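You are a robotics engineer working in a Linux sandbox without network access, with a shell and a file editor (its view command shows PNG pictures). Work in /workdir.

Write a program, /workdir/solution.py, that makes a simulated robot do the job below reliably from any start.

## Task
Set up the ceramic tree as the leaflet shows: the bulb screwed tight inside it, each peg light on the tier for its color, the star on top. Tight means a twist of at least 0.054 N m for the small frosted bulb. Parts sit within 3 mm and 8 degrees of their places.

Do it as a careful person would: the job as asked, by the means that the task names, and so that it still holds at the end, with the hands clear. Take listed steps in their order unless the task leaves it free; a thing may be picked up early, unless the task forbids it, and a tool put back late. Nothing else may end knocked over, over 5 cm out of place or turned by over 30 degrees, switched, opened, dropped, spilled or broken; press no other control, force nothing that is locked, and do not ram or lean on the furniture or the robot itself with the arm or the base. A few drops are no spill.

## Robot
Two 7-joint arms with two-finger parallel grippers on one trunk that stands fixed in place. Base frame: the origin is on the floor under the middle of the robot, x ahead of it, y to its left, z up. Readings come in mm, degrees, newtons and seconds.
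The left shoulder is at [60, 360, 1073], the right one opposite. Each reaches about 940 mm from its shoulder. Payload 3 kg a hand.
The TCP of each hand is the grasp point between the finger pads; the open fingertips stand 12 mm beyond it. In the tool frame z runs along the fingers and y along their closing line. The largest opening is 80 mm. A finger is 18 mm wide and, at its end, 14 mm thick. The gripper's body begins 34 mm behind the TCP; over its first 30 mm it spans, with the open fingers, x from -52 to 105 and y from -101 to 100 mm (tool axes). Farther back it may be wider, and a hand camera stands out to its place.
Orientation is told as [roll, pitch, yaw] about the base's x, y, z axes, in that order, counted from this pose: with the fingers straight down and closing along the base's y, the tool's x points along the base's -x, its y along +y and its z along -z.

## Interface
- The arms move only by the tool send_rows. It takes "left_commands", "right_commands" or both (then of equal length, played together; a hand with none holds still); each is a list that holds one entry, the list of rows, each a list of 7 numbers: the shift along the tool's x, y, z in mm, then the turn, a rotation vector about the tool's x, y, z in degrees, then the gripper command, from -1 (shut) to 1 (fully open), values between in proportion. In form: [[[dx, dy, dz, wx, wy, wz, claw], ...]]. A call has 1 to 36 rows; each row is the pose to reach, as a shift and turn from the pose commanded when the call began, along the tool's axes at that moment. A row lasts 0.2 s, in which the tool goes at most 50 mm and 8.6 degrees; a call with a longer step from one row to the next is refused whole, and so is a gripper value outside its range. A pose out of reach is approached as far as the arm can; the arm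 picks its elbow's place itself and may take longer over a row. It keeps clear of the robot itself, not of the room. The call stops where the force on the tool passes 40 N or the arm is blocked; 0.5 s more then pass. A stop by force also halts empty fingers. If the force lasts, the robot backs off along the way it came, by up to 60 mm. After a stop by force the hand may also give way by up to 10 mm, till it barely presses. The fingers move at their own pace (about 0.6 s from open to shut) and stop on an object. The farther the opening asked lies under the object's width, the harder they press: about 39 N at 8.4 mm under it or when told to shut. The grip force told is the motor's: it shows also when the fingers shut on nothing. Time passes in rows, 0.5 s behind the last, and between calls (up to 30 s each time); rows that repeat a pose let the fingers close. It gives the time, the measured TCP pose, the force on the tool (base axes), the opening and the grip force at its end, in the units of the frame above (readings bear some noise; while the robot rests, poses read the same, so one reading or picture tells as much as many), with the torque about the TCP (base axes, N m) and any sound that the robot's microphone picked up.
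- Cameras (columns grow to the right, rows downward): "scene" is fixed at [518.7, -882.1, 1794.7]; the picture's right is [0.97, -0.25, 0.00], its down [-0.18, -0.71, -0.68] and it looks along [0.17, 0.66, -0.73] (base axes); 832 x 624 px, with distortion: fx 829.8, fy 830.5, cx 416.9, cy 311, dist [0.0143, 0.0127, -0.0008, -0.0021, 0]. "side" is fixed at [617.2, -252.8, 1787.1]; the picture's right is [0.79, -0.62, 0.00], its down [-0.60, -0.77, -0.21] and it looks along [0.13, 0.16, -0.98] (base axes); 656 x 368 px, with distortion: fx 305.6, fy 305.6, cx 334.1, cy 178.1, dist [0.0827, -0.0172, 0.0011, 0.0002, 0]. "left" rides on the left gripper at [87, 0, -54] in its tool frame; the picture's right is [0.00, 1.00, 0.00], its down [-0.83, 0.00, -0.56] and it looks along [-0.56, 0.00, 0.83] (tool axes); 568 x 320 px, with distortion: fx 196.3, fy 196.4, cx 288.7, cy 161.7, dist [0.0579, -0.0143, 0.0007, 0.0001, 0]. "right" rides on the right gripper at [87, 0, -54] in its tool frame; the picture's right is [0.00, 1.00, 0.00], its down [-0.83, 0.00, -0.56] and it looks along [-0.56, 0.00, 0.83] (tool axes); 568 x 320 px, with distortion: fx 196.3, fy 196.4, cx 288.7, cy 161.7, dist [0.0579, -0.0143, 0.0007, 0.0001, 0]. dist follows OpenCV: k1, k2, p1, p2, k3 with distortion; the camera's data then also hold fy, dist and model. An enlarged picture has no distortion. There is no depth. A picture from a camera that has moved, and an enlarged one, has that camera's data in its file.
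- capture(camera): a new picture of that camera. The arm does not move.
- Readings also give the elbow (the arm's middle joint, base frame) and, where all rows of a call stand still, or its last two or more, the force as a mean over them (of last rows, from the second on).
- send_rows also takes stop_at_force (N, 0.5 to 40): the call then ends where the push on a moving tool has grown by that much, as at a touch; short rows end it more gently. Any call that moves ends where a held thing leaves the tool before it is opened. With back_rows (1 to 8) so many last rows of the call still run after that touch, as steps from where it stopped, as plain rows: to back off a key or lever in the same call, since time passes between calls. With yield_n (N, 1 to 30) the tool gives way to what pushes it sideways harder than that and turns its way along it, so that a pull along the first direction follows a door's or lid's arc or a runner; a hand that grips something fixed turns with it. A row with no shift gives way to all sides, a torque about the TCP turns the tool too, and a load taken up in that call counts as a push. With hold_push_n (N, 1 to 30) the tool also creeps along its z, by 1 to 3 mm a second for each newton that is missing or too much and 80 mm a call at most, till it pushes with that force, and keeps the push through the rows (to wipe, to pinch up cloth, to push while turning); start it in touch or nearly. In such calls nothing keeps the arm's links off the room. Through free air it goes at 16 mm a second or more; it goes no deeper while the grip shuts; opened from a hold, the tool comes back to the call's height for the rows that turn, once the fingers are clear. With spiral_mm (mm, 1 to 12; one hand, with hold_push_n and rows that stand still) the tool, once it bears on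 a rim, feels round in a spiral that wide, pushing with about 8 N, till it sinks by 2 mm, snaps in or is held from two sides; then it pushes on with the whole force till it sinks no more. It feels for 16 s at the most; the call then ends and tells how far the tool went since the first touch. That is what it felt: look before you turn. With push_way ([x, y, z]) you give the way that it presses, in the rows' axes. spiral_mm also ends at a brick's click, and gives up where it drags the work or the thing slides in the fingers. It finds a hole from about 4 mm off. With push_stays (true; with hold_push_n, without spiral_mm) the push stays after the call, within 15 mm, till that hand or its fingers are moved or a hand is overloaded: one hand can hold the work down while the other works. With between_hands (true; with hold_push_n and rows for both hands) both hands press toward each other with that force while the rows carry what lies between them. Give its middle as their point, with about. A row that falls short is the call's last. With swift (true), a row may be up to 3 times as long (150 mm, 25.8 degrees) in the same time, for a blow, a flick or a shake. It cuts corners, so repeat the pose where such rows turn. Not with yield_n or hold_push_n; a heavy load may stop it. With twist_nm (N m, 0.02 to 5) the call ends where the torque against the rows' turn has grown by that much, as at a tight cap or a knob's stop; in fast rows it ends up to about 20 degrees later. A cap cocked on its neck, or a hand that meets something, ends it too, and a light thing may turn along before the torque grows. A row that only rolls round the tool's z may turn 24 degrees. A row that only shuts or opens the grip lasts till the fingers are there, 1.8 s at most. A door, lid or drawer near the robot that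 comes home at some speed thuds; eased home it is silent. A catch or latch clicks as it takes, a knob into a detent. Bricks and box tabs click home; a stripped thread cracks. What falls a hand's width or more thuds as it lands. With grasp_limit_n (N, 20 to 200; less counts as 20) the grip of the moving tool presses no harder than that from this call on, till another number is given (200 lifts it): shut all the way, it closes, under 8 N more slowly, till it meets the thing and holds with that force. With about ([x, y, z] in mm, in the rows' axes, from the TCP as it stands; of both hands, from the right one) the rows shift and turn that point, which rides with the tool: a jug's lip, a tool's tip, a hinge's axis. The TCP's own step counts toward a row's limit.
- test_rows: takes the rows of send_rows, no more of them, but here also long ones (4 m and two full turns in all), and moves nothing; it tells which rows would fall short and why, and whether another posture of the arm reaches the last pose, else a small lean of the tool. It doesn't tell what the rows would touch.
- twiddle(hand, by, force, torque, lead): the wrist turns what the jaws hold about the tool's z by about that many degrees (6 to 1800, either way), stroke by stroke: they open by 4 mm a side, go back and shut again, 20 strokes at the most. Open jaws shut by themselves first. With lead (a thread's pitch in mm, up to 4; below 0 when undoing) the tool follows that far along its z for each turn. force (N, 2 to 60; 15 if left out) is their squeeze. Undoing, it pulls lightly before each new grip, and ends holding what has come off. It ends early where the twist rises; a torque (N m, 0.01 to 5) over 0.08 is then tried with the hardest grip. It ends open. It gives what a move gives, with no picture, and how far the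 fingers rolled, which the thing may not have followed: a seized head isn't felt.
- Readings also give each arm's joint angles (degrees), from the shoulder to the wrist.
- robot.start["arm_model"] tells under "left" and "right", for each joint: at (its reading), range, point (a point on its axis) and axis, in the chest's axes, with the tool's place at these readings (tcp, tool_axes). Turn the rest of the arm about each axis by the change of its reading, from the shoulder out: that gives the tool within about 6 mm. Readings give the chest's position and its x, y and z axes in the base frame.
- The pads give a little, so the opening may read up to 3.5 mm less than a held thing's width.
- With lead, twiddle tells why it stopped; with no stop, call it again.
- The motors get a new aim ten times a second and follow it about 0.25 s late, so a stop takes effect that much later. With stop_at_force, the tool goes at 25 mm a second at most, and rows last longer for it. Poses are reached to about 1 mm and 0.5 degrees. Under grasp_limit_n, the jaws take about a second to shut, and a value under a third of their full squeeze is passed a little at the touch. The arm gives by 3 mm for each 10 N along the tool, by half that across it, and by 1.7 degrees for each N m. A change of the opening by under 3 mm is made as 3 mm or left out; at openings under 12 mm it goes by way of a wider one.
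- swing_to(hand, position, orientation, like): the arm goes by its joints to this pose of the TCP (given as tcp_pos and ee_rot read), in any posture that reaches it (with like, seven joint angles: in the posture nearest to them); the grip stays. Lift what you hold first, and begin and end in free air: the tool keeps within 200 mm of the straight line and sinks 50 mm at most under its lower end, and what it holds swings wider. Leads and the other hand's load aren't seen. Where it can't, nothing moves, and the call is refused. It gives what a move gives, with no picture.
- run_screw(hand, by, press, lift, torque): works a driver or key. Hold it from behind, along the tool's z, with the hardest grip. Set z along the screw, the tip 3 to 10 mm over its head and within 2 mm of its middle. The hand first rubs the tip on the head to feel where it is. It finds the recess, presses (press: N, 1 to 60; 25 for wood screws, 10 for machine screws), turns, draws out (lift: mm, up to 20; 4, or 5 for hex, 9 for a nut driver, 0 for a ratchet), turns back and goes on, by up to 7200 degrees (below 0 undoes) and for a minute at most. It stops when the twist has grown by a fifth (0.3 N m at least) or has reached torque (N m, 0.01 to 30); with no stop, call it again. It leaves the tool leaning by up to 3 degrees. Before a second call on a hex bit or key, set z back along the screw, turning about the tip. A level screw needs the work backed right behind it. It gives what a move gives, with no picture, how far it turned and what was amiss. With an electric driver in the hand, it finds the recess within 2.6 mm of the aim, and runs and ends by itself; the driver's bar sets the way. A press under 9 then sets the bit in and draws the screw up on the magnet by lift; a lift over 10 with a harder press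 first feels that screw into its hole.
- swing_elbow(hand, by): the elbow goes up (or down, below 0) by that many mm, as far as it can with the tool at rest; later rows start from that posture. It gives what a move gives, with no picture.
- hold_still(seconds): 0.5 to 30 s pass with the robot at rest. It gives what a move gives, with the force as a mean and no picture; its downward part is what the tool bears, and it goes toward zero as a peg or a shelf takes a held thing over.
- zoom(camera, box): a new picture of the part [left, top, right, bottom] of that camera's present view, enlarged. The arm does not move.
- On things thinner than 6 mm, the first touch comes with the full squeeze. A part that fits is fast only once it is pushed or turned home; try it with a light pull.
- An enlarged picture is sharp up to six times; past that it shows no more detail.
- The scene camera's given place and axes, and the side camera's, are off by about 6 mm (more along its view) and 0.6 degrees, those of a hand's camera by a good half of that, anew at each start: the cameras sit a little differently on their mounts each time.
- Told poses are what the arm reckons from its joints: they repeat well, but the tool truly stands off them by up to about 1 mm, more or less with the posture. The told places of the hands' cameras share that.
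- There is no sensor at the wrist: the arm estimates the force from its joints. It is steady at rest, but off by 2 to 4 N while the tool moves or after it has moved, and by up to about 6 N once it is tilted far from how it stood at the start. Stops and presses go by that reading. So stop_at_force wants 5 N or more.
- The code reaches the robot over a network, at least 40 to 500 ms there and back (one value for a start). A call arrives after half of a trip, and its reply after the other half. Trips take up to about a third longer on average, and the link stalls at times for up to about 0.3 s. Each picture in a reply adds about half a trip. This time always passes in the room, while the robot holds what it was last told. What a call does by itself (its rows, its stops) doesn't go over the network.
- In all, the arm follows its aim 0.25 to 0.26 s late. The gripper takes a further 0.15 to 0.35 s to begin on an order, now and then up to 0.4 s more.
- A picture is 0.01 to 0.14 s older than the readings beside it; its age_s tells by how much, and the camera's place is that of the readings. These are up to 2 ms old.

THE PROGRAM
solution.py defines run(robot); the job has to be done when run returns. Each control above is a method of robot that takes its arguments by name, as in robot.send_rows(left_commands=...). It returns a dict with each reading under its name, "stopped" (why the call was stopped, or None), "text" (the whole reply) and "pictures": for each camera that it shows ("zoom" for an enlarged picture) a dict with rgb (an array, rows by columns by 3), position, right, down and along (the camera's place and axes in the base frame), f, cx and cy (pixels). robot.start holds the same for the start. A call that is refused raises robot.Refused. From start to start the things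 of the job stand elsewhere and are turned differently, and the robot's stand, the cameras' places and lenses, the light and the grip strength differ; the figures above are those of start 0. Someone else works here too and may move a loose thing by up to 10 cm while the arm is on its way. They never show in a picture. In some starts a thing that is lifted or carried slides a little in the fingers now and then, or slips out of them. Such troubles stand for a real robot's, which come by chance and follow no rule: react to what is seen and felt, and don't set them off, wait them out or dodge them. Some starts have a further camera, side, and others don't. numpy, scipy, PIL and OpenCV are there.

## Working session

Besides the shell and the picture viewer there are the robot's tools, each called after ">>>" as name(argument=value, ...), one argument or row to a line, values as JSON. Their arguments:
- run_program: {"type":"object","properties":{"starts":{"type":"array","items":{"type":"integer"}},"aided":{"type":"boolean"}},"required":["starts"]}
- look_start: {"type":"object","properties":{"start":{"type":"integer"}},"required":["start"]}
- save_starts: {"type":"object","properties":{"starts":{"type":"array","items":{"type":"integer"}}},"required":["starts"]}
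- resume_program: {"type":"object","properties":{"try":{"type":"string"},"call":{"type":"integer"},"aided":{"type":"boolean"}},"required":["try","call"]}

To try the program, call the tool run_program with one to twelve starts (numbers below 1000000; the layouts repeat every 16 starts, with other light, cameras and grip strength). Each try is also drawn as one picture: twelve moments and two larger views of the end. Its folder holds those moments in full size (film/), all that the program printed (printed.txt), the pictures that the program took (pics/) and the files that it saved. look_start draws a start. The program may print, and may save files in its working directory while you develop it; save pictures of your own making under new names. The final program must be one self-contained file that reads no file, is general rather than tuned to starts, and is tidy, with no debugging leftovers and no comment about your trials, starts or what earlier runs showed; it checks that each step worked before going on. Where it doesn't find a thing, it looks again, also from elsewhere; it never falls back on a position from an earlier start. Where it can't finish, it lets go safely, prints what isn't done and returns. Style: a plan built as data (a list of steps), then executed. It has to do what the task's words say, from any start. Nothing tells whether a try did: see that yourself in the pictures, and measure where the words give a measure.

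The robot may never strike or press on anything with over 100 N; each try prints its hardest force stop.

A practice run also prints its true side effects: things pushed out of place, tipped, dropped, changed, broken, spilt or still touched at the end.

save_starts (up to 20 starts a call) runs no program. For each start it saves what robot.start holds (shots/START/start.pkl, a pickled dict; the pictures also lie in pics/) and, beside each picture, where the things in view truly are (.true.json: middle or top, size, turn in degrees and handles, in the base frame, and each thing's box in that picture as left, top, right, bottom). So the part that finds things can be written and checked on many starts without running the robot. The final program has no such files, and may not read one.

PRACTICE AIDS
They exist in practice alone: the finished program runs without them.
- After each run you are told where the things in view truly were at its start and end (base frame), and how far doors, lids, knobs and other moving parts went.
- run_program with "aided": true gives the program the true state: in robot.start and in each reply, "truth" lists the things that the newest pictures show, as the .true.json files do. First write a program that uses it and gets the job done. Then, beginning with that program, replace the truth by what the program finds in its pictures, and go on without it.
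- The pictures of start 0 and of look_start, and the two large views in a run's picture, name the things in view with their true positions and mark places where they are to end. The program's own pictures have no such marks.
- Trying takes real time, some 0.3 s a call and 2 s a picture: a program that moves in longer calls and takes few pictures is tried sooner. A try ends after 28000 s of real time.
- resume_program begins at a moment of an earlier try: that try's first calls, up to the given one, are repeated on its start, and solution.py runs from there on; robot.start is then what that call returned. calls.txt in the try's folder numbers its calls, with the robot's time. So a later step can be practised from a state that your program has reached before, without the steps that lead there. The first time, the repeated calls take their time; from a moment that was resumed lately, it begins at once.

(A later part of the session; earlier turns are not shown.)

```bash
cd /workdir && cat src/d_arms.py
```

```text
# ------------------------------------------------------------------------------------------------ arms

UPPER_ARM, FOREARM, WRIST_OFFSET, HAND_LENGTH = 326.6, 392.7, 88.0, 207.0
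# Parts of a hand's picture as (left, top, right, bottom), in focal lengths from its centre.
WIDE_WINDOW = (-0.793, -0.651, 0.796, 0.246)    # shows the table but not the fingers
FINGER_WINDOW = (-0.482, 0.175, 0.485, 0.72)


class Trouble(Exception):
    """Something did not go as planned."""


def camera_of(picture):
    camera, axes = frame(picture["position"]), [picture[way] for way in ("right", "down", "along")]
    camera[:3, :3] = Rotation.from_matrix(np.transpose(axes)).as_matrix()
    return camera


class Hand:
    """One arm with its gripper and camera."""

    def __init__(self, robot, name):
        self.robot, self.name, self.side = robot, name, 1 if name == "left" else -1
        self.shoulder = np.add(robot.start["chest position"], robot.start["arm_model"][name]["point"][1])
        self.home = tool_frame(self.shoulder + [430, 90 * self.side, 30])
        self.note(robot.start)
        self.aim = self.tool    # the pose that the arm holds to, which is what rows count from
        self.lens = robot.start["pictures"][name]
        self.mount = inv(self.tool) @ camera_of(self.lens)
        self.gain = self.home_joints = None
        self.opening = min(self.width, 80.0)
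        self.grip = Grip(np.eye(4), 0, air=50)
        self.load = self.grasp = self.source = None
        self.way_out, self.mishaps = [], []

    def note(self, reply):
        self.reply = reply
        self.tool = tool_frame(self.reading("tcp_pos"), self.reading("ee_rot"))
        self.width = float(self.reading("width"))

    def reading(self, name):
        return np.array(self.reply[f"{self.name}_{name}"], float)

    def call(self, control, **arguments):
        try:
            reply = getattr(self.robot, control)(**arguments)
        except self.robot.Refused as refusal:
            raise Trouble(f"{control} was refused: {refusal}") from refusal
        if "clock" in reply:
            self.note(reply)
        return reply

    def wrist(self, tools, swing=0.0):
        """Roughly where the wrist joint is for these tool poses, and its axis; the arm may swing it round the tool."""
        along = axis_of(tools)
        flange = place_of(tools) - HAND_LENGTH * along
        axis = unit(np.cross(flange - self.shoulder, along))
        axis = axis * np.cos(np.radians(swing)) + np.cross(along, axis) * np.sin(np.radians(swing))
        return flange - WRIST_OFFSET * np.cross(along, axis), axis

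    def joints(self, tools):
        """Roughly where the wrist and the elbow are for these tool poses."""
        wrist = self.wrist(tools)[0] - self.shoulder
        span, line = norm(wrist, axis=-1, keepdims=True), unit(wrist)
        run = (UPPER_ARM ** 2 - FOREARM ** 2 + span ** 2) / (2 * span)
        elbow = line * run + unit(UP - line * line[..., 2:]) * np.sqrt(np.maximum(UPPER_ARM ** 2 - run ** 2, 0))
        return self.shoulder + wrist, self.shoulder + elbow

    def middle_yaw(self, tools):
        """The yaw at which the last joint is in the middle of its range."""
        return bearing(place_of(tools) - self.shoulder) - 45 * self.side

    def roll(self, tools):
        return wrapped(bearing(-tools[..., :3, 0]) - self.middle_yaw(tools))

    def strain(self, tools):
        """How awkward these poses are for the arm: near 0 at ease, infinite out of reach."""
        wrist, elbow = self.joints(tools)
        span, roll = norm(wrist - self.shoulder, axis=-1), np.abs(self.roll(tools))
        forward = np.sum(axis_of(tools) * unit((wrist - self.shoulder) * [1, 1, 0]), axis=-1)
        bend = elevation(wrist - elbow) + np.degrees(np.arctan2(-axis_of(tools)[..., 2], forward)) - 12
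        cost = np.interp(span, [680, 704, 716], [0, 0.6, 2]) + (roll / 150) ** 4 + np.maximum(5 - bend, 0) / 50
        return np.where((span < 716) & (roll < 152) & (bend > -24), cost, np.inf)

    @contextmanager
    def minding(self, tool):
        """Remembers this tool pose if there is trouble."""
        try:
            yield
        except Trouble:
            self.mishaps.append(tool)
            raise

    def wariness(self, tools):
        """A cost for poses like those at which something went wrong before."""
        gaps = [apart(tools, mishap) for mishap in self.mishaps]
        return sum(1.2 * np.exp(-(shift / 25) ** 2 - (turn / 20) ** 2) for shift, turn in gaps)

    def path(self, stops, step, turn):
        """Poses on eased straight legs from the first stop through the others, at most `step` and `turn` apart."""
        stops = np.array(stops)
        values = np.c_[place_of(stops), orientation_of(stops)[:, :2], self.middle_yaw(stops) + self.roll(stops)]
        legs = []
        for start, end in zip(values, values[1:]):
            count = int(1.5 * max(norm(end[:3] - start[:3]) / step, norm(end[3:] - start[3:]) / turn)) + 1
            share = np.arange(1, count + 1)[:, None] / count
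            legs.append(start + (end - start) * share ** 2 * (3 - 2 * share))
        values = np.vstack(legs)
        poses = shifted(np.tile(np.eye(4), (len(values), 1, 1)), values[:, :3])
        poses[:, :3, :3] = Rotation.from_euler("xyz", values[:, 3:], degrees=True).as_matrix()
        return poses @ FINGERS_DOWN

    def rows(self, poses):
        relative = inv(self.aim) @ np.array(poses)
        turns = Rotation.from_matrix(relative[:, :3, :3]).as_rotvec(degrees=True)
        for before, turn in zip(turns, turns[1:]):
            if norm(turn - before) > 180:
                turn -= 360 * unit(turn)
        return np.c_[place_of(relative), turns, np.full(len(turns), self.opening / 40 - 1)]

    def act(self, control, **arguments):
        """Runs a control after which the arm holds to where it has come."""
        reply = self.call(control, **arguments)
        self.aim = self.tool
        return reply

    def send(self, poses, **options):
        """Sends poses as rows, and tells why the arm stopped if it did."""
        short = max(apart(self.tool, poses[-1])) < 25
        stopped = self.act("send_rows", **{f"{self.name}_commands": [self.rows(poses).tolist()]}, **options)["stopped"]
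        if not (stopped or "hold_push_n" in options):
            if short or self.force() > 7:
                self.aim = poses[-1]
            elif self.miss(poses[-1]) < 2.5:
                self.aim = blend(poses[-1], self.tool, 0.25)
        return stopped

    def can_follow(self, stops):
        poses = self.path([self.tool, *stops], 60, 25)
        rows = self.rows(poses)[np.unique(np.linspace(0, len(poses) - 1, 36).round().astype(int))]
        with suppress(Trouble):
            reply = self.call("test_rows", **{f"{self.name}_commands": [rows.tolist()]})
            return f"{self.name} hand would fall short" not in reply
        return True

    def force(self):
        return norm(self.reading("contact_force"))

    def miss(self, tool):
        return norm(place_of(self.tool) - place_of(tool))

    def at_home(self):
        return max(apart(self.tool, self.home)) < 13

    def move(self, *stops, speed=40.0, exact=False):
        """Goes through the stops at up to `speed` mm a row; if `exact`, it makes up for what it missed the last by."""
        poses = [*self.path([self.tool, *stops], speed, 8.0), stops[-1], stops[-1]]
        while poses:
            count = np.sum(np.cumsum(norm(self.rows(poses[:36])[:, 3:6], axis=1) > 170) == 0)
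            stopped = self.send(poses[:count])
            if self.load and (self.width < 3 or "left the tool" in (stopped or "")):
                kind, self.load = self.load.kind, None
                raise Trouble(f"the {kind} part slipped out of the fingers")
            if stopped or self.miss(poses[count - 1]) > 12 or self.force() > 22:
                raise Trouble(f"the {self.name} arm was held up")
            poses = poses[count:]
        if exact and self.miss(stops[-1]) > 1.1:
            self.aim = self.tool
            self.send([stops[-1]] * 2)

    def feel_to(self, tool):
        """Goes slowly to a pose, or till the tool touches something."""
        self.send(self.path([self.tool, tool], max(3, self.miss(tool) / 20), 8.0), stop_at_force=7)

    def set_fingers(self, opening, **options):
        self.opening = opening
        self.send([self.aim] * 4, **options)

    def ease_posture(self):
        """At home: brings the joints back to how they first stood there."""
        joints = self.reading("joint angles")
        if self.home_joints is None:
            self.home_joints = joints
        elif np.abs(joints - self.home_joints).max() > 15:
            self.act("swing_to", hand=self.name, position=place_of(self.home).tolist(), orientation=[0, 0, 0],
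                     like=self.home_joints.tolist())

    def zoom(self, window):
        box = np.multiply(window, self.lens["f"]) + [self.lens["cx"], self.lens["cy"]] * 2
        picture = self.call("zoom", camera=self.name, box=box.round().astype(int).tolist())["pictures"]["zoom"]
        if self.gain is None:
            self.gain = 1 / table_colour(picture["rgb"].astype(np.float32))
        load = Part(self.load.kind, self.tool @ self.grasp).hulls() if self.load else []
        return View(picture, self.tool @ self.mount, self.tool, self.gain, self.width, load)

    def look(self, points, margin):
        """An enlarged picture that shows these points and `margin` mm round them."""
        local = carry(inv(self.tool @ self.mount), points)
        depth = np.maximum(local[:, 2:], 30)
        low, high = ((local[:, :2] - margin) / depth).min(0), ((local[:, :2] + margin) / depth).max(0)
        corner, size = np.divide([(-self.lens["cx"], -self.lens["cy"]), self.lens["rgb"].shape[1::-1]], self.lens["f"])
        half = size * np.clip(np.max((high - low) / size), 1 / 6, 1) / 2
        middle = np.clip((low + high) / 2, corner + half, corner + size - half)
        return self.zoom([*(middle - half), *(middle + half)])

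    def calibrate(self):
        """Finds how the camera truly sits on the gripper, and tells whether that worked."""
        if self.gain is None:
            self.zoom(WIDE_WINDOW)
        mount, agreed = true_mount(self.zoom(FINGER_WINDOW))
        if agreed > 0.6:
            self.mount = mount
        return agreed > 0.6
```

```bash
cd /workdir && cat src/f_scene.py
```

```text
# ------------------------------------------------------------------------------------------------ planning

COUNTS = {"star": 1, "bulb": 1, **{tier.colour: tier.holes for tier in TIERS[:3]}}
LOOKS = (80.0, 25.0)        # how far back from its grip a part is looked at
LEAD_IN = [(0, 0, 32), (5, 26, 32), (10, 52, 32)]     # the way back from over a seat to where it is first looked at
RETREAT = 55.0
VANTAGE_LEANS = [(0, False), (20, False), (35, False), (25, True), (45, True)]
TIGHT = 3.5                 # the cost from which on a move leaves little room


@dataclass(eq=False)
class Move:
    """A planned transfer; `spin` turns the part's frame as the grip needs it, and `goal` is for that frame."""
    hand: Hand
    part: Part
    grip: Grip
    spin: np.ndarray
    goal: np.ndarray
    base: Part
    cost: float

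    @property
    def take(self):
        return self.part.pose @ self.spin @ self.grip.approach

    @property
    def give(self):
        return self.goal @ self.grip.tool

    @property
    def hover(self):
        return hover_over(self.part, self.base)


def hover_over(part, base):
    if base and part.base is base:
        return 5.0
    return HANDLING[part.kind].heights[0] if base else 12.0


class Scene:
    """What is known about the things on the table, and which moves that allows."""

    def __init__(self, hands):
        self.hands, self.parts, self.ground = hands, [], None

    def one(self, kind):
        for part in self.parts:
            if part.kind == kind:
                return part
        raise Trouble(f"no {kind} is in sight")

    def loose(self, *kinds):
        return [part for part in self.parts if part.kind in kinds and part.base is None]

    def riders(self, part):
        return [rider for other in self.parts if other.base is part for rider in (other, *self.riders(other))]

    def set_pose(self, part, pose):
        for rider in self.riders(part):
            rider.pose = pose @ inv(part.pose) @ rider.pose
        part.pose = pose

    def level(self, height):
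        """Sets the table's height, and lets the parts that are about there rest on it, on a board or in its holes."""
        self.ground.height = height
        for part in self.parts:
            standing = (0, BOARD_HIGH - STEM) if part.kind in PEG_COLOURS else (0,)
            for rise in standing if part.upright else (0, BOARD_LOW, BOARD_HIGH):
                if part.base is None and abs(height + rise - part.lowest()) < 4.4:
                    self.set_pose(part, shifted(part.pose, (height + rise - part.lowest()) * UP))

    @contextmanager
    def supposing(self, poses=(), without=()):
        """For a while, some parts are elsewhere and others are gone."""
        before = [(part, part.pose) for part in self.parts]
        for part, pose in poses:
            self.set_pose(part, pose)
        self.parts = [part for part in self.parts if part not in without]
        try:
            yield
        finally:
            self.parts = [part for part, _ in before]
            for part, pose in before:
                part.pose = pose

    def space(self, carried=None):
        """The space among the parts; for a carried part, without it, what it bears and what it turns in."""
        gone = [carried, *self.riders(carried)] if carried else []
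        if carried and carried.kind == "tree" and carried.base:
            gone += [carried.base, *self.riders(carried.base)]
        return Space(self.ground, [part for part in self.parts if part not in gone])

    def seats(self, kind, tight=True):
        """The part that takes one of this kind, and the poses in it that are still free.

        A peg's pose tells from which side the hand comes: from straight outside, or if `tight` also from farther round.
        """
        if kind == "bulb":
            return self.one("stand"), self.one("stand").pose @ frame(BULB_LOOSE * UP) @ SPINS
        if kind == "tree":
            return self.one("stand"), self.one("stand").pose @ frame(TREE_SEAT * UP) @ SPINS[::2]
        tree, tier = self.one("tree"), next(tier for tier in TIERS if tier.colour == kind)
        taken = [place_of(inv(tree.pose) @ part.pose) for part in self.riders(tree)]
        feet = [foot for foot in tier.mouths() - STEM * UP if all(norm(foot - other) > 15 for other in taken)]
        if kind == "star":
            return tree, tree.pose @ frame(feet[0]) @ SPINS[::12]
        asides = range(-45, 46, 15) if tight else (-14, -7, 0, 7, 14)
        poses = [frame(foot, yaw=bearing(-foot) + aside) for foot in feet for aside in asides]
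        return tree, tree.pose @ np.array(poses)

    def seat_near(self, part):
        """The free seat that a loose part may be in, to judge by where it is; None if there is none."""
        _, seats = self.seats(part.kind)
        gaps = norm(carry(seats, [part.shape.middle * UP])[:, 0] - part.middle, axis=1)
        return seats[np.argmin(gaps + apart(seats, part.pose)[1] / 1000)] if gaps.min() < 16 else None

    def footing(self, base):
        """The frame that a place to set a part down keeps to: the base's, or else the table's."""
        return base.pose if base else frame(self.ground.height * UP)

    @staticmethod
    def pick_costs(space, hand, grip, kind, poses):
        lift = HANDLING[kind].lift
        stops = [(back, 0) for back in (80, 55, 30, 15, 0)] + [(0, lift / 2), (0, lift)]
        return space.cost(hand, grip, poses @ grip.approach, stops, load_balls(kind, inv(grip.tool)))

    @staticmethod
    def place_costs(space, hand, grip, kind, goals, hover):
        stops = [(RETREAT, 0), (RETREAT / 2, 0), (0, 0), (0, hover / 2), (0, hover)]
        if kind not in BIG_PARTS:
            stops += [np.add(stop, (0, hover, 0)) for stop in LEAD_IN]
        return space.cost(hand, grip, goals @ grip.tool, stops, load_balls(kind, inv(grip.tool)))

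    def holds(self, part, direct=True):
        """Yields, the better grips first, each (hand, grip, poses, costs) with which the part can be picked up."""
        space = self.space(part)
        for grip in HANDLING[part.kind].grips(part.upright, direct):
            poses = equal_poses(part, levelled=not grip.direct)
            for hand in self.hands:
                costs = self.pick_costs(space, hand, grip, part.kind, poses)
                if np.isfinite(costs).any():
                    yield hand, grip, poses[np.isfinite(costs)], costs[np.isfinite(costs)]

    def ready(self, part):
        """Whether the part can be picked up so that it can go straight to its seat."""
        return any(costs.min() < 2 for _, _, _, costs in self.holds(part))

    def moves(self, part, goals, base=None):
        """The ways to bring a part to one of the goals, the best first."""
        space, found = self.space(part), []
        for hand, grip, poses, picks in self.holds(part, direct=base is not None):
            if found and grip.handicap > min(move.cost for move in found):
                break
            aims = goals @ levelling(part) if grip.levels else goals
            places = self.place_costs(space, hand, grip, part.kind, aims, hover_over(part, base))
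            turns = hand.roll(poses @ grip.approach)[:, None] - hand.roll(aims @ grip.tool)
            costs = grip.handicap + picks[:, None] + places + np.abs(turns) / 500
            for pick, place in zip(*np.unravel_index(np.argsort(costs, axis=None)[:3], costs.shape)):
                if np.isfinite(costs[pick, place]):
                    spin = inv(part.pose) @ poses[pick]
                    found.append(Move(hand, part, grip, spin, aims[place], base, costs[pick, place]))
        return sorted(found, key=lambda move: move.cost)

    def vantages(self, part):
        """Up to two (hand, tool pose) from which a small part is in plain sight, from different sides."""
        space, options = self.space(part), []
        for hand, (lean, flipped) in itertools.product(self.hands, VANTAGE_LEANS):
            tools = backed(frame(part.middle) @ SPINS[::2] @ hold(lean, 0, flipped=flipped), LOOKS[0])
            sight = balls_at(np.linspace(place_of(hand.mount), LOOKS[0] * UP, 14, endpoint=False), 2)
            ways = unit(part.middle - place_of(tools @ hand.mount))
            costs = space.cost(hand, hand.grip, tools, [(0, 0)], sight) + np.abs(elevation(ways) + 40) / 50
            options += [option for option in zip(costs, ways, itertools.repeat(hand), tools) if np.isfinite(option[0])]
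        if not options:
            return []
        _, way, hand, tool = min(options, key=lambda option: option[0])
        costs = [cost + 3 * abs(other_way @ way - 0.4) + 0.6 * (other is not hand)
                 for cost, other_way, other, _ in options]
        return [(hand, tool), options[np.argmin(costs)][2:]]

    def seat_moves(self, part, tight=True):
        base, seats = self.seats(part.kind, tight)
        return [move for move in self.moves(part, seats, base) if tight or move.cost < TIGHT]

    def way(self, move):
        """All stops of a move from where its hand is now; None if things are in the way."""
        hand, grip, part = move.hand, move.grip, move.part
        take, give = move.take, move.give
        lifted, aimed = backed(take, rise=lift_of(move)), first_aim(give, part.kind, move.hover)
        there = self.space().route(hand, grip, hand.tool, backed(take, LOOKS[0]))
        over = there and self.space(part).route(hand, grip, lifted, aimed, load_balls(part.kind, inv(grip.tool)))
        return over and [*there, take, lifted, *over, give, backed(give, RETREAT)]

    def best_turn(self, parts, tight):
        """A pose of the tree on its stand that lets one of these parts be set in, with many more seats in reach."""
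        tree, kind = self.one("tree"), parts[0].kind
        usable = {(hand, grip) for part in parts for hand, grip, _, _ in itertools.islice(self.holds(part), 4)}

        def merit(pose):
            with self.supposing([(tree, pose)]):
                space, (_, seats) = self.space(), self.seats(kind, tight)
                costs = np.min([self.place_costs(space, hand, grip, kind, seats, HANDLING[kind].heights[0])
                                for hand, grip in usable], axis=0)
                _, holes = np.unique(place_of(seats).round(), axis=0, return_inverse=True)
            return sum(max(0.0, 1 - costs[holes == hole].min() / 5) for hole in set(holes))

        poses = frame(place_of(tree.pose), yaw=yaw_of(tree.base.pose)) @ SPINS[::2]
        turns = np.abs(wrapped(yaw_of(poses) - yaw_of(tree.pose)))
        merits = np.array([merit(pose) if usable and turn > 15 else 0 for pose, turn in zip(poses, turns)])
        for k in [k for k in np.argsort(turns / 2000 - merits) if merits[k] > 0][:4]:
            with self.supposing([(tree, poses[k])]):
                if any(self.way(move) for part in parts for move in self.seat_moves(part, tight)[:3]):
                    return poses[k]
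        return None

    def finished(self, site):
        """Supposes the stand at the site with the tree on it, unless they are there already."""
        stand, tree = self.one("stand"), self.one("tree")
        there = tree.base and norm(place_of(tree.pose) - place_of(stand.pose)) < TREE_SEAT + 10
        return self.supposing([] if there else [(stand, frame(site)), (tree, frame(site + TREE_SEAT * UP))])

    def at_turn_of(self, part, site):
        """Supposes the stand and the tree where they will be when this small part's turn comes."""
        return self.supposing([(self.one("stand"), frame(site))]) if part.kind == "bulb" else self.finished(site)

    def stranded(self, site):
        """The small parts that could not be picked up any more when their turn comes, whichever others go first."""
        left, gone = [part for part in self.loose(*COUNTS) if part.kind != "star" or not part.upright], []
        while True:
            before = len(gone)
            for part in left:
                with self.at_turn_of(part, site), self.supposing(without=gone):
                    gone += [part] if self.ready(part) else []
            left = [part for part in left if part not in gone]
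            if len(gone) == before:
                return left

    def screw_moves(self):
        """The ways to take the bulb from above with room to turn it, the best first."""
        bulb, found = self.one("bulb"), []
        space, poses = self.space(bulb), frame(place_of(bulb.pose)) @ SPINS
        for hand in self.hands:
            costs = space.cost(hand, SCREW_GRIP, poses @ SCREW_GRIP.tool, [(80, 0), (40, 0), (0, 0), (-8, 0)])
            costs = np.max([np.roll(costs, step) for step in range(-1, 11)], axis=0)
            found += [Move(hand, bulb, SCREW_GRIP, inv(bulb.pose) @ pose, pose, None, cost)
                      for pose, cost in zip(poses, costs) if np.isfinite(cost)]
        return sorted(found, key=lambda move: move.cost)

    def suits(self, site):
        """Whether the whole job can be done with the stand at this site, once the small parts are out of the way."""
        stand, tree, bulb, star = (self.one(kind) for kind in ("stand", "tree", "bulb", "star"))
        with self.supposing(without=self.loose(*PEG_COLOURS)):
            with self.supposing([(stand, frame(site)), (bulb, frame(site + BULB_LOOSE * UP))]):
                if not (self.screw_moves() and self.moves(tree, self.seats("tree")[1], stand)):
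                    return False
                with self.finished(site):
                    if not self.ready(star):
                        return False
            with self.supposing(without=[bulb]):
                return norm(site - place_of(stand.pose)) < 10 or bool(self.moves(stand, frame(site) @ SPINS))

    def spots(self, step):
        """Places all over the table, with their level distances from the shoulders."""
        spots = lattice((220, step), (480, step), (0, 1)) + [self.hands[0].shoulder[0] + 620, 0, self.ground.height]
        return spots, cdist(spots[:, :2], [hand.shoulder[:2] for hand in self.hands])

    def choose_site(self):
        """A place for the stand that both arms can work at, with as few small parts to clear away as can be."""
        stand, small = self.one("stand"), self.loose("bulb", *PEG_COLOURS)
        spots, reach = self.spots(10)
        spots[np.argmin(norm(spots - place_of(stand.pose), axis=1))] = place_of(stand.pose)
        good = (reach.min(1) < 765) & (reach.max(1) < 860) & (self.ground.inside(spots) > 80)
        spots, reach = spots[good], reach[good]
        with self.supposing(without=[stand, *self.riders(stand), *small]):
            room = self.space().room(spots)
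        offsets = np.array([part.middle for part in small]).reshape(-1, 1, 3)[..., :2] - spots[:, :2]
        gaps = norm(offsets, axis=2)
        cost = np.sum((gaps < 108) + 0.6 * ((gaps < 200) & (offsets[..., 0] > 20)), axis=0)
        cost += np.maximum(reach - 720, 0).sum(1) / 100 + np.maximum(90 - room, 0) / 20
        cost += norm(spots - place_of(stand.pose), axis=1) > 1
        for k in [k for k in np.argsort(cost) if room[k] > 71][:60]:
            if self.suits(spots[k]):
                return spots[k]
        raise Trouble("there is no room for the stand")

    def resting_places(self, hand):
        """Tool poses at which the held part rests as it did before: at free spots if it is small, and where it was."""
        tool, pose, _ = hand.source
        before, space = Part(hand.load.kind, pose), self.space(hand.load)
        spots, reach = self.spots(20)
        spots = spots[(space.room(spots) > 50) & (self.ground.inside(spots) > 60) & (reach.min(1) < 760)]
        if before.kind in BIG_PARTS or not len(spots):
            return [tool]
        rest = shifted(tool, -np.r_[before.middle[:2], before.lowest()])
        nearest = spots[np.argsort(norm(spots - place_of(hand.tool), axis=1))[:30]]
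        tools = np.vstack([frame(spot) @ SPINS[::2] @ rest for spot in nearest])
        costs = space.cost(hand, hand.grip, tools, [(0, 2), (0, 40), (35, 2)]) + apart(tools, hand.tool)[1] / 90
        return [*(tools[k] for k in np.argsort(costs)[:3] if np.isfinite(costs[k])), tool]

    def parking_moves(self, part, site, avoid=()):
        """The ways to set a small part down, as it stands or lies, where it will be ready for the tree."""
        able = {hand for hand, _, _, _ in self.holds(part, direct=False)}
        if not able:
            return []
        spots, reach = self.spots(20)
        reach = reach[:, [hand in able for hand in self.hands]].min(1)
        good = (reach < 790) & (norm(spots - site, axis=1) > 125)
        good &= self.ground.inside(spots) > (35 if part.upright else 60)
        spots, reach = spots[good], reach[good]
        room = self.space(part).room(spots)
        cost = norm(spots - part.middle, axis=1) / 200 + np.maximum(60 - room, 0) / 15 + np.maximum(reach - 720, 0) / 50
        for place in (part.middle, *part.past, *avoid):
            cost += np.maximum(110 - norm(spots - place, axis=1), 0) / 20
        face = 0 if HANDLING[part.kind].round else np.copysign(90, part.pose[2, 1])
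        rest = np.eye(4) if part.upright else frame(pitch=90) @ frame(-part.shape.middle * UP, yaw=face)
        rest = shifted(rest, -lowest_point(rest, part.shape.balls) * UP)
        order = [k for k in np.argsort(cost) if room[k] > 32]
        for k in order[:15] + order[15:190:5]:
            goals = frame(spots[k]) @ SPINS @ rest
            with self.at_turn_of(part, site):
                space = self.space(part)
                later = np.min([self.pick_costs(space, hand, grip, part.kind, goals) for hand in self.hands
                                for grip in HANDLING[part.kind].grips(part.upright, True)], axis=0)
            later = np.max([np.roll(later, turn) for turn in (-1, 0, 1)], axis=0)
            moves = self.moves(part, goals[later < 1.6]) if later.min() < 1.6 else []
            if moves:
                return moves
        return []

    def unmounting_moves(self, parts, site, origin):
        """The ways to set the tree aside, where it first stood or on the bare table, so that a part can be parked."""
        tree = self.one("tree")
        spots, reach = self.spots(20)
        spots = spots[(self.space(tree).room(spots) > 95) & (self.ground.inside(spots) > 60) & (reach.min(1) < 760)]
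        spots = spots[norm(spots - site, axis=1) > 200]
        for spot in [origin, *spots[np.argsort(-cdist(spots, [parts[0].middle])[:, 0])[::8][:4]]]:
            with self.supposing([(tree, frame(spot))]):
                clear = all(norm((part.middle - spot)[:2]) > 75 for part in self.loose(*COUNTS))
                helps = clear and any(self.parking_moves(part, site) for part in parts)
            moves = self.moves(tree, frame(spot) @ SPINS[::2]) if helps else []
            if moves:
                return moves
        return []


def load_balls(kind, grasp):
    """The balls of a held part in the tool's frame."""
    return Part(kind, grasp).balls()


def lift_of(move):
    if move.part.base:
        return move.hover if move.base else HANDLING[move.part.kind].heights[0]
    return HANDLING[move.part.kind].lift


def first_aim(give, kind, hover):
    """Where the carrying ends: over the goal for the big parts, with a view of it for the small ones."""
    over = backed(give, rise=hover)
    return over if kind in BIG_PARTS else backed(over, *LEAD_IN[-1])
```

```bash
cd /workdir && cat dbg.py; cat t66.py; cat t67.py; cat uv.py; grep -n "def search_near" -A32 src/c_search.py
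```

```text
# ======== debugging harness
import pickle, time, traceback
np.set_printoptions(precision=1, suppress=True, linewidth=200)
_F = open("dbg.txt", "w"); _V = []; _S = dict(calls=0, truth=[], job=None, t0=time.time(), clock=0)
def _p(*a):
    print(f"[{_S['calls']:4d} {_S['clock']:6.1f}]", *a, file=_F); _F.flush()
def _kind(n):
    k = [c for c in ('red', 'yellow', 'blue', 'stand', 'star', 'bulb') if c in n]; return k[0] if k else 'tree'
_H = {'stand': 24, 'tree': 98.5, 'star': 29.5, 'bulb': 26.5}
def _err(kind, pose):
    c = carry(pose, _H.get(kind, 19.5) * UP)
    T = [t for t in _S['truth'] if _kind(t['name']) == kind]
    if not T: return ''
    t = min(T, key=lambda t: norm(c - t['centre']))
    return f"ERR {c - t['centre']} tilt {tilt_of(pose):.1f}/{t['tilt']}" + (f" yaw {yaw_of(pose):.1f}/{t['yaw']}" if kind in ('tree', 'star', 'stand') else '')
_W = {}
def _watch(T):
    j = _S['job']
    for name in {t['name'] for t in T}:
        new = [np.array(t['centre'], float) for t in T if t['name'] == name]; old = _W.setdefault(name, []); n = COUNTS.get(_kind(name), 1)
        for c in new:
            if not any(norm(c - o) < 2.5 for o in old):
                gone = [k for k, o in enumerate(old) if not any(norm(o - x) < 2.5 for x in new)]
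                if len(old) < n or not gone: old.append(c); continue
                k = min(gone, key=lambda k: norm(old[k] - c)); d = min(norm(c - place_of(h.tool)) for h in j.hands)
                if not any(h.load and (h.load.kind == _kind(name) or h.load.kind in BIG_PARTS) for h in j.hands) and norm(c - old[k]) > 4: _p('  WORLD', name, old[k], '->', c, 'tcp dist %.0f' % d)
                old[k] = c
_G = {}
def _slide(T):
    for h in _S['job'].hands:
        L = [t for t in T if h.load and _kind(t['name']) == h.load.kind]
        if not L:
            if not h.load: _G.pop(h.name, None)
            continue
        c = carry(h.tool @ h.grasp, _H.get(h.load.kind, 19.5) * UP); t = min(L, key=lambda t: norm(c - t['centre']))
        if norm(c - t['centre']) > 25: continue
        loc = carry(inv(h.tool), t['centre']); old = _G.get(h.name)
        if old and old[0] is h.source and norm(loc - old[1]) > 2.5: _p('  SLIDE', h.load.kind, 'tool axes', loc - old[1], 'base', h.tool[:3, :3] @ (loc - old[1]), 'tilt', t['tilt'])
        _G[h.name] = (h.source, loc)
_call = Hand.call
def call(self, control, **a):
    _S['calls'] += 1
    r = _call(self, control, **a)
    _S['clock'] = r.get('clock', _S['clock'])
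    if r.get('truth'): _S['truth'] = r['truth']; _watch(r['truth']); _slide(r['truth'])
    if control not in ('zoom', 'test_rows'):
        o = {k: v for k, v in a.items() if not k.endswith('commands')}
        _p('    ', control, self.name[0], place_of(self.tool), orientation_of(self.tool), 'w', self.width, 'F', self.reading('contact_force'), 'Tz', self.reading('ft_torque')[2], 'J', self.reading('joint angles').round().astype(int), 'E', self.reading('elbow').round().astype(int), o or '', r.get('stopped') or '', [l for l in r['text'].split('\n') if 'sound' in l or 'heard' in l] or '')
    if control == 'twiddle': _p({k: v for k, v in r.items() if not k.startswith(('left', 'right', 'chest', 'text', 'truth'))})
    if control == 'test_rows' and any('short' in k for k in r): _p('   test_rows', r['text'][:300])
    return r
Hand.call = call
_zoom = Hand.zoom
def zoom(self, box):
    v = _zoom(self, box); v.n = _S['calls']; j = _S['job']; P = j.scene.parts
    _V.append(dict(n=v.n, hand=self.name, camera=v.camera, tool=v.tool, gain=self.gain, opening=v.opening, load=v.load, truth=_S['truth'], grasp=self.grasp if self.load else None,
                   held=P.index(self.load) if self.load in P else None, parts=[(p.kind, p.pose, P.index(p.base) if p.base else None) for p in P]))
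    return v
Hand.zoom = zoom
_fit = fit_part
def fit_part(views, part, *a, **k):
    pose, q = _fit(views, part, *a, **k)
    who = [f.name for f in traceback.extract_stack(limit=4)[:-1] if f.name != 'fit_resting'][-1]
    if not who.startswith('search'):
        d = inv(part.pose) @ pose
        _p('  fit', who, part.kind, [v.n for v in views], 'q %.2f' % q, 'moved', Part(part.kind, pose).middle - part.middle, 'turn', Rotation.from_matrix(pose[:3, :3] @ part.pose[:3, :3].T).as_rotvec(degrees=True), _err(part.kind, pose))
    return pose, q
_pick = Job.reach_for
def pick(self, m):
    T = m.take; G = m.goal @ m.grip.tool
    _p('MOVE', m.hand.name, m.part.kind, 'seat' if m.base else 'park', 'up' if m.part.upright else 'lying', place_of(T), orientation_of(T), '->', place_of(G), orientation_of(G), 'cost %.2f' % m.cost, 'skew', m.grip.skew, 'w', m.grip.width)
    r = _pick(self, m)
    if not r: _p('REPLAN')
    return r
Job.reach_for = pick
_move = Hand.move
def move(self, *stops, **k):
    _move(self, *stops, **k)
    if self.miss(stops[-1]) > 1.0: _p('      miss', place_of(self.tool) - place_of(stops[-1]))
Hand.move = move
def _logged(name):
    f = getattr(Job, name)
    def g(*a):
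        r = f(*a[1:]) if name == 'tighten' else f(*a); _p('  ', name.upper(), '%.3f' % r); return r
    setattr(Job, name, g)
_logged('height_over'); _logged('tighten'); _logged('bulb_excess')
_id = Job.identify
def identify(self, views):
    t = time.time(); r = _id(self, views)
    _p('IDENTIFY', r, len(self.scene.parts), 'table', self.scene.ground and self.scene.ground.height, '%.0fs' % (time.time() - t))
    g = self.scene.ground
    if g: _p('      boards', [(place_of(b.pose)[:2], round(yaw_of(b.pose)), b.half) for b in g.boards])
    if r and 'first' not in _S: _S['first'] = ([(p.kind, p.pose) for p in self.scene.parts], {**g.__dict__, 'boards': [dict(b.__dict__) for b in g.boards]})
    for p in self.scene.parts: _p('     ', p.kind, p.middle, 'tilt %.0f' % tilt_of(p.pose), 'on ' + p.base.kind if p.base else '')
    return r
Job.identify = identify
_rec = Job.recover
def recover(self):
    _p('TROUBLE', ' | '.join(f'{f.name}:{f.lineno}' for f in traceback.extract_tb(__import__('sys').exc_info()[2])), __import__('sys').exc_info()[1]); _rec(self)
Job.recover = recover
_init = Job.__init__
def init(self, robot):
    _S['job'] = self; _init(self, robot)
Job.__init__ = init
_run = run
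def run(robot):
    try: _run(robot)
    except Exception: _p(traceback.format_exc()); print(traceback.format_exc()[-900:])
    finally:
        j = _S['job']; g = j.scene.ground
        pickle.dump(dict(views=_V, ground=g and {**g.__dict__, 'boards': [b.__dict__ for b in g.boards]}, first=_S.get('first'), mounts={h.name: (h.mount, h.mount) for h in j.hands}), open('dbg.pkl', 'wb'))
        _p('END real %.0fs cpu %.0fs' % (time.time() - _S['t0'], time.process_time()))
import glob,re,numpy as np
for f in sorted(glob.glob('runs/02[1-7]_*/dbg.txt')):
    L=open(f).read().split('\n')
    idx=[i for i,l in enumerate(L) if 'MOVE' in l]+[len(L)]
    for i,j in zip(idx,idx[1:]):
        l=L[i]
        if 'seat lying' in l and 'bulb' not in l:
            S=L[i:j]
            o=re.findall(r'\[(.*?)\]',l)[-1].split()
            T=[(re.search(r'q ([\d.]+)',m).group(1),re.search(r'moved \[(.*?)\]',m).group(1),re.search(r'yaw (.*)',m).group(1)) for m in S if 'fit locate tree' in m]
            H=[m.split()[-1] for m in S if 'HEIGHT_OVER' in m]
            if T: print(f[5:18],l[:6],l.split('MOVE')[1].split()[1],'lean',o[1],H,' | '.join(f"{q} {' '.join(m.split())} {y}" for q,m,y in T[:4]))
from uv import *
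U=URun('026_start3009')
stand=Part('stand',frame((645,18,750),yaw=-113));tree=Part('tree',frame((645,18,784),yaw=38),stand)
v=U.view(662,'left',35)
for h in('left','right'):
    v=U.view(662,h,35);p,q=fit_resting([v],tree,[stand,tree],750,3,4);print(h,q,place_of(p),yaw_of(p))
F=[]
for n in (672,673,675,678):
    v=U.view(n,'right',11.3);print(n,place_of(v.tool),orientation_of(v.tool))
    if n==672: continue
    p,q=fit_resting([v],tree,[stand,tree],750,1.5,4);print(' fit',q,place_of(p),yaw_of(p),[len(e[1]) for e in edges_of(tree,[v],[])(v,tree.pose)])
    f=search_near([v],tree,[stand,tree],750);o,m=fit_resting([v],tree,[stand,tree],750,2,3,f);print(' near',m,place_of(o),yaw_of(o),[len(e[1]) for e in edges_of(tree,[v],[])(v,o)])
    F.append(show(v,f'v{n}',edges=list(edges_of(tree,[v],[])(v,tree.pose)),S=1.3));F.append(show(v,f'w{n}',edges=list(edges_of(tree,[v],[])(v,o)),S=1.3))
sheet(F,2)
"""views of an unaided run from its saved pictures"""
from rv import *
NOM=np.eye(4);NOM[:3,3]=[87,0,-54];_d=unit(np.array([-0.83,0,-0.56]));NOM[:3,:3]=np.transpose([[0,1,0],_d,np.cross([0,1,0],_d)])
class URun:
    def __init__(s,r):
        s.dir=glob.glob(f'runs/{r}*')[0];s.nom={};s.mount={};s.gain={}
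        s.files={int(os.path.basename(f).split('_')[0]):f for f in sorted(glob.glob(s.dir+'/pics/*_zoom.png'))}
        N=list(s.files)
        for h,(a,b) in (('left',N[:2]),('right',N[2:4])):
            j=json.load(open(f'{s.dir}/pics/000_{h}.json'));c=camera_of(j)
            t=FINGERS_DOWN.copy();m=inv(t)@c;m[:3,3]=[87,0,-54];s.nom[h]=s.mount[h]=m
            s.gain[h]=1/table_colour(np.array(Image.open(s.files[a]).convert('RGB')).astype(np.float32))
            s.mount[h],q=true_mount(s.view(b,h,50));print(h,q,place_of(s.mount[h]))
    def view(s,n,h,opening,load=()):
        f=s.files[n];j=json.load(open(f[:-3]+'json'));rgb=np.array(Image.open(f).convert('RGB'))
        tool=camera_of(j)@inv(s.nom[h])
        v=View(dict(rgb=rgb,f=j['f'],cx=j['cx'],cy=j['cy']),tool@s.mount[h],tool,s.gain[h],opening,load);v.raw=rgb;v.n=n;return v
109:def search_near(views, part, others, table):
110-    """A stand-in for the part where close views show it, if it has moved a little; None if they don't show it."""
111-    if part.kind in BIG_PARTS:
112-        edges, offsets = edges_of(part, views, others), lattice((18, 2), (18, 2), (0, 1))
113-        results = [best_shift(views, edges, part.pose @ frame(yaw=turn), offsets, 1.5)
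114-                   for turn in np.arange(-15, 15, 2.5)]
115-        return Part(part.kind, max(results, key=lambda result: result[0])[1])
116-    floor = part.lowest() - table
117-    known = [other for other in others if other is not part]
118-    return next(iter(search(part.kind, 1, views, known, table, (-3, floor + 30))), None)
119-
120-
121-def hole_darkness(views, tree):
122-    """How dark the places of the tree's holes are against the glaze round them."""
123-    total = 0.0
124-    for view, tier in itertools.product(views, TIERS[:3]):
125-        mouths = carry(tree, tier.mouths())
126-        outward = unit(mouths - place_of(tree) - tier.hole_height * UP)
127-        mouths = mouths[np.sum(outward * unit(view.eye - mouths), axis=1) > -0.1]
128-        light = view.rgb[..., 1]
129-        inside = view.sample(light, view.project(mouths[:, None] + ring(1, -1, 4))).mean(1)
130-        around = view.sample(light, view.project(mouths[:, None] + ring(5.3, 0, 10)))
131-        total += np.nansum(np.clip(1 - inside / (np.sort(around, axis=1)[:, 2] + 0.01), 0, 0.5))
132-    return total
133-
134-
135-def search_tree(views, foot_heights, known):
136-    """The tree, found by its green body and then by its rims; None if the pictures don't show it."""
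137-    eyes = np.mean([view.eye for view in views], axis=0)
138-    spots = lattice((500, 10), (700, 10), (0, 1)) + [eyes[0] + 200, eyes[1], np.mean(foot_heights)]
139-    body = np.vstack([ring(45, 45, 6), ring(30, 90, 5), ring(15, 135, 4), [[0, 0, 175]]])
140-    seen = np.array([view.sample(cv2.blur(view.mask("green").astype(np.float32), (15, 15)),
141-                                 view.project(spots[:, None] + body)) for view in views])
```

```bash
cd /workdir && python3 t66.py; grep -n "def backed" -A12 src/a_geometry.py; sed -n 1,140p src/a_geometry.py
```

```text
021_start2000 [ 345  red lean -44.9 ['6.748'] 0.91 0.1 2.1 1. -174.5/-174.0 | 0.93 -0. 0.1 -0.1 -174.6/-174.0
021_start2000 [ 544  blue lean -45.1 ['6.107'] 0.89 0.2 1.1 1.3 125.0/125.0 | 0.88 0.1 0.1 0.1 125.1/125.0
021_start2001 [ 324  yellow lean -45. ['6.062'] 0.99 0.6 -0.1 0.6 -105.6/-106.0 | 0.99 0.1 -0.1 0.1 -105.6/-106.0
021_start2002 [ 316  red lean -59.9 ['9.641', '4.527'] 0.99 -0.2 -0.7 0.3 65.5/66.0 | 0.97 -0.1 -0.1 0.3 65.5/66.0 | 1.00 -0.5 -0.8 1.2 67.2/68.0
021_start2002 [ 426  red lean -44.9 ['6.909'] 0.98 0.1 -0.5 -0.1 67.9/68.0 | 0.98 0. -0. -0.1 67.9/68.0
021_start2002 [ 528  yellow lean -45.1 ['6.838'] 0.92 0.1 0.6 1. -22.6/-22.0 | 0.94 -0.1 -0.1 -0.4 -22.4/-22.0
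021_start2009 [ 320  red lean -60.1 ['5.362'] 0.95 -0.8 -0.1 3.8 -28.7/-28.0 | 0.92 -0. 0. 0.3 -28.7/-28.0
021_start2009 [ 547  blue lean -60.2 ['5.584'] 0.99 -0.1 -0.8 0.5 -88.2/-88.0 | 1.00 0.2 -0.3 -0.4 -88.8/-88.0
023_start2015 [ 292  red lean -45. ['6.756'] 0.95 -0.8 1.1 0.3 -147.9/-148.0 | 0.94 -0.1 0.1 -0.1 -147.7/-148.0
023_start2016 [ 240  red lean -53.2 ['4.180'] 0.89 -0.2 1.6 1.8 -107.1/-107.0 | 0.89 -0.2 -0. -0.3 -107.4/-107.0
023_start2016 [ 514  blue lean -53. ['6.927'] 0.77 -1. 0.3 1. 42.5/43.0 | 0.76 0.1 0.1 -0. 42.7/43.0
023_start2018 [ 347  red lean -44.8 ['6.822'] 0.95 0.2 -0.5 0.6 156.2/156.0 | 0.91 0. 0. -0.1 156.1/156.0
023_start2018 [ 409  yellow lean -45. ['7.294'] 0.91 -0.3 -1. 0.8 156.1/156.0 | 0.91 0. -0. 0. 156.1/156.0
023_start2022 [ 369  yellow lean -53. ['6.565'] 0.97 0.5 -0.8 1.5 -33.8/-33.0 | 0.97 -0. -0. 0. -33.7/-33.0
024_start2025 [ 268  red lean -45.1 ['6.580'] 0.92 0.8 -0.3 1.1 62.7/63.0 | 0.89 0. -0.1 -0.3 62.8/63.0
024_start2025 [ 322  red lean -45. ['6.641'] 0.80 -0.7 -0.3 0.6 -27.5/-27.0 | 0.84 -0.1 0.2 0. -27.4/-27.0
024_start2030 [ 352  red lean -52.9 ['-4.261'] 0.94 0.7 0.5 0.5 -103.8/-104.0 | 0.94 0.1 -0.2 0.1 -104.1/-104.0
024_start2031 [ 317  red lean -45. ['6.415'] 0.95 1.5 -0.3 -0.9 -155.8/-156.0 | 0.93 -0. 0.1 0.1 -155.7/-156.0
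024_start2032 [ 311  red lean -44.9 ['6.410'] 0.87 -0.4 0.4 0.3 -179.4/-179.0 | 0.89 -0.1 0.2 -0.2 -179.4/-179.0
024_start2032 [ 486  blue lean -53.1 ['6.527'] 0.68 0.3 -0. 0.1 120.9/121.0 | 0.68 0. -0. -0. 120.8/121.0
024_start2036 [ 330  red lean -59.8 ['5.672'] 1.00 -0.7 -0.8 1.8 -9.8/-9.0 | 1.00 0.2 -0.1 -0.4 -9.5/-9.0
024_start2036 [ 449  yellow lean -53. ['6.058'] 0.83 0.3 0.2 1.2 -99.5/-99.0 | 0.85 0.2 0.5 -0.4 -99.8/-99.0
80:def backed(tools, back=0.0, rise=0.0, out=0.0):
81-    """Tool poses drawn back along the fingers, raised, and drawn out by the level part of a way along the fingers."""
82-    return shifted(tools, rise * UP - axis_of(tools) * [back + out, back + out, back])
83-
84-
85-def apart(poses, pose):
86-    """How far poses are from another one: in mm and in degrees."""
87-    cosine = (np.sum(poses[..., :3, :3] * pose[:3, :3], axis=(-1, -2)) - 1) / 2
88-    return norm(place_of(poses) - place_of(pose), axis=-1), np.degrees(np.arccos(np.clip(cosine, -1, 1)))
89-
90-
91-def blend(pose, other, share):
92-    """The pose that lies this share of the way to the other one."""
"""Sets up the ceramic tree: bulb into the stand, tree on the stand, peg lights by colour, star on top.

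Everything is found with the two hand cameras.  Lengths are in mm, angles in degrees, poses are 4 x 4 matrices.
"""
import itertools
from contextlib import contextmanager, suppress
from dataclasses import dataclass

import cv2
import numpy as np
from numpy.linalg import inv, norm
from scipy import ndimage
from scipy.spatial import cKDTree
from scipy.spatial.distance import cdist
from scipy.spatial.transform import Rotation


# ------------------------------------------------------------------------------------------------ geometry

UP = np.array([0.0, 0.0, 1.0])
FINGERS_DOWN = np.diag([-1.0, 1.0, -1.0, 1.0])


def frame(position=(0, 0, 0), roll=0.0, pitch=0.0, yaw=0.0):
    pose = np.eye(4)
    pose[:3, :3] = Rotation.from_euler("xyz", [roll, pitch, yaw], degrees=True).as_matrix()
    pose[:3, 3] = position
    return pose


def tool_frame(position, orientation=(0, 0, 0)):
    """The tool pose for a position and an orientation as the robot tells them."""
    return frame(position, *orientation) @ FINGERS_DOWN


def orientation_of(tool):
    return Rotation.from_matrix((tool @ FINGERS_DOWN)[..., :3, :3]).as_euler("xyz", degrees=True)


def place_of(pose):
    return pose[..., :3, 3]


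def axis_of(pose):
    return pose[..., :3, 2]


def tilt_of(pose):
    return np.degrees(np.arccos(np.clip(pose[..., 2, 2], -1, 1)))


def yaw_of(pose):
    return bearing(pose[..., :3, 0])


def bearing(vector):
    return np.degrees(np.arctan2(vector[..., 1], vector[..., 0]))


def wrapped(angle, period=360.0):
    return (angle + period / 2) % period - period / 2


def unit(vectors):
    return vectors / np.maximum(norm(vectors, axis=-1, keepdims=True), 1e-9)


def carry(pose, points):
    """Points given in the frame `pose`, told in the frame that `pose` is given in."""
    return np.asarray(points, float) @ np.swapaxes(pose[..., :3, :3], -1, -2) + (
        place_of(pose) if pose.ndim == 2 else place_of(pose)[..., None, :])


def shifted(pose, offset):
    pose = pose.copy()
    pose[..., :3, 3] += offset
    return pose


def backed(tools, back=0.0, rise=0.0, out=0.0):
    """Tool poses drawn back along the fingers, raised, and drawn out by the level part of a way along the fingers."""
    return shifted(tools, rise * UP - axis_of(tools) * [back + out, back + out, back])


def apart(poses, pose):
    """How far poses are from another one: in mm and in degrees."""
    cosine = (np.sum(poses[..., :3, :3] * pose[:3, :3], axis=(-1, -2)) - 1) / 2
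    return norm(place_of(poses) - place_of(pose), axis=-1), np.degrees(np.arccos(np.clip(cosine, -1, 1)))


def blend(pose, other, share):
    """The pose that lies this share of the way to the other one."""
    step = inv(pose) @ other
    step[:3, :3] = Rotation.from_rotvec(share * Rotation.from_matrix(step[:3, :3]).as_rotvec()).as_matrix()
    step[:3, 3] *= share
    return pose @ step


def elevation(vector):
    return np.degrees(np.arcsin(unit(vector)[..., 2]))


def lattice(*spans):
    """All points of a grid; each span is (half width, step)."""
    return np.array(list(itertools.product(*(np.arange(-half, half + 0.01, step) for half, step in spans))))


SPINS = np.array([frame(yaw=angle) for angle in range(0, 360, 15)])


def ring(radius, height, count, phase=0.0):
    angles = np.radians(phase + np.arange(count) * 360 / count)
    return np.c_[radius * np.cos(angles), radius * np.sin(angles), np.full(count, float(height))]


def lathe(*profile):
    """The points of a round piece with the given (height, radius) profile."""
    return np.vstack([ring(radius, height, 24) for height, radius in profile])


def block(low, high):
    return np.array(list(itertools.product(*zip(low, high))), float)


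def balls_at(points, radius):
    points = np.atleast_2d(points)
    return np.c_[points, np.broadcast_to(radius, len(points))]


def ball_ring(radius, height, size):
    return balls_at(ring(radius, height, int(np.ceil(2 * np.pi * radius / size))), size)


def lowest_point(poses, balls):
    return np.min(carry(poses, balls[:, :3])[..., 2] - balls[:, 3], axis=-1)


def ball_row(*profile):
    return np.array([[0, 0, height, radius] for height, radius in profile], float)
```

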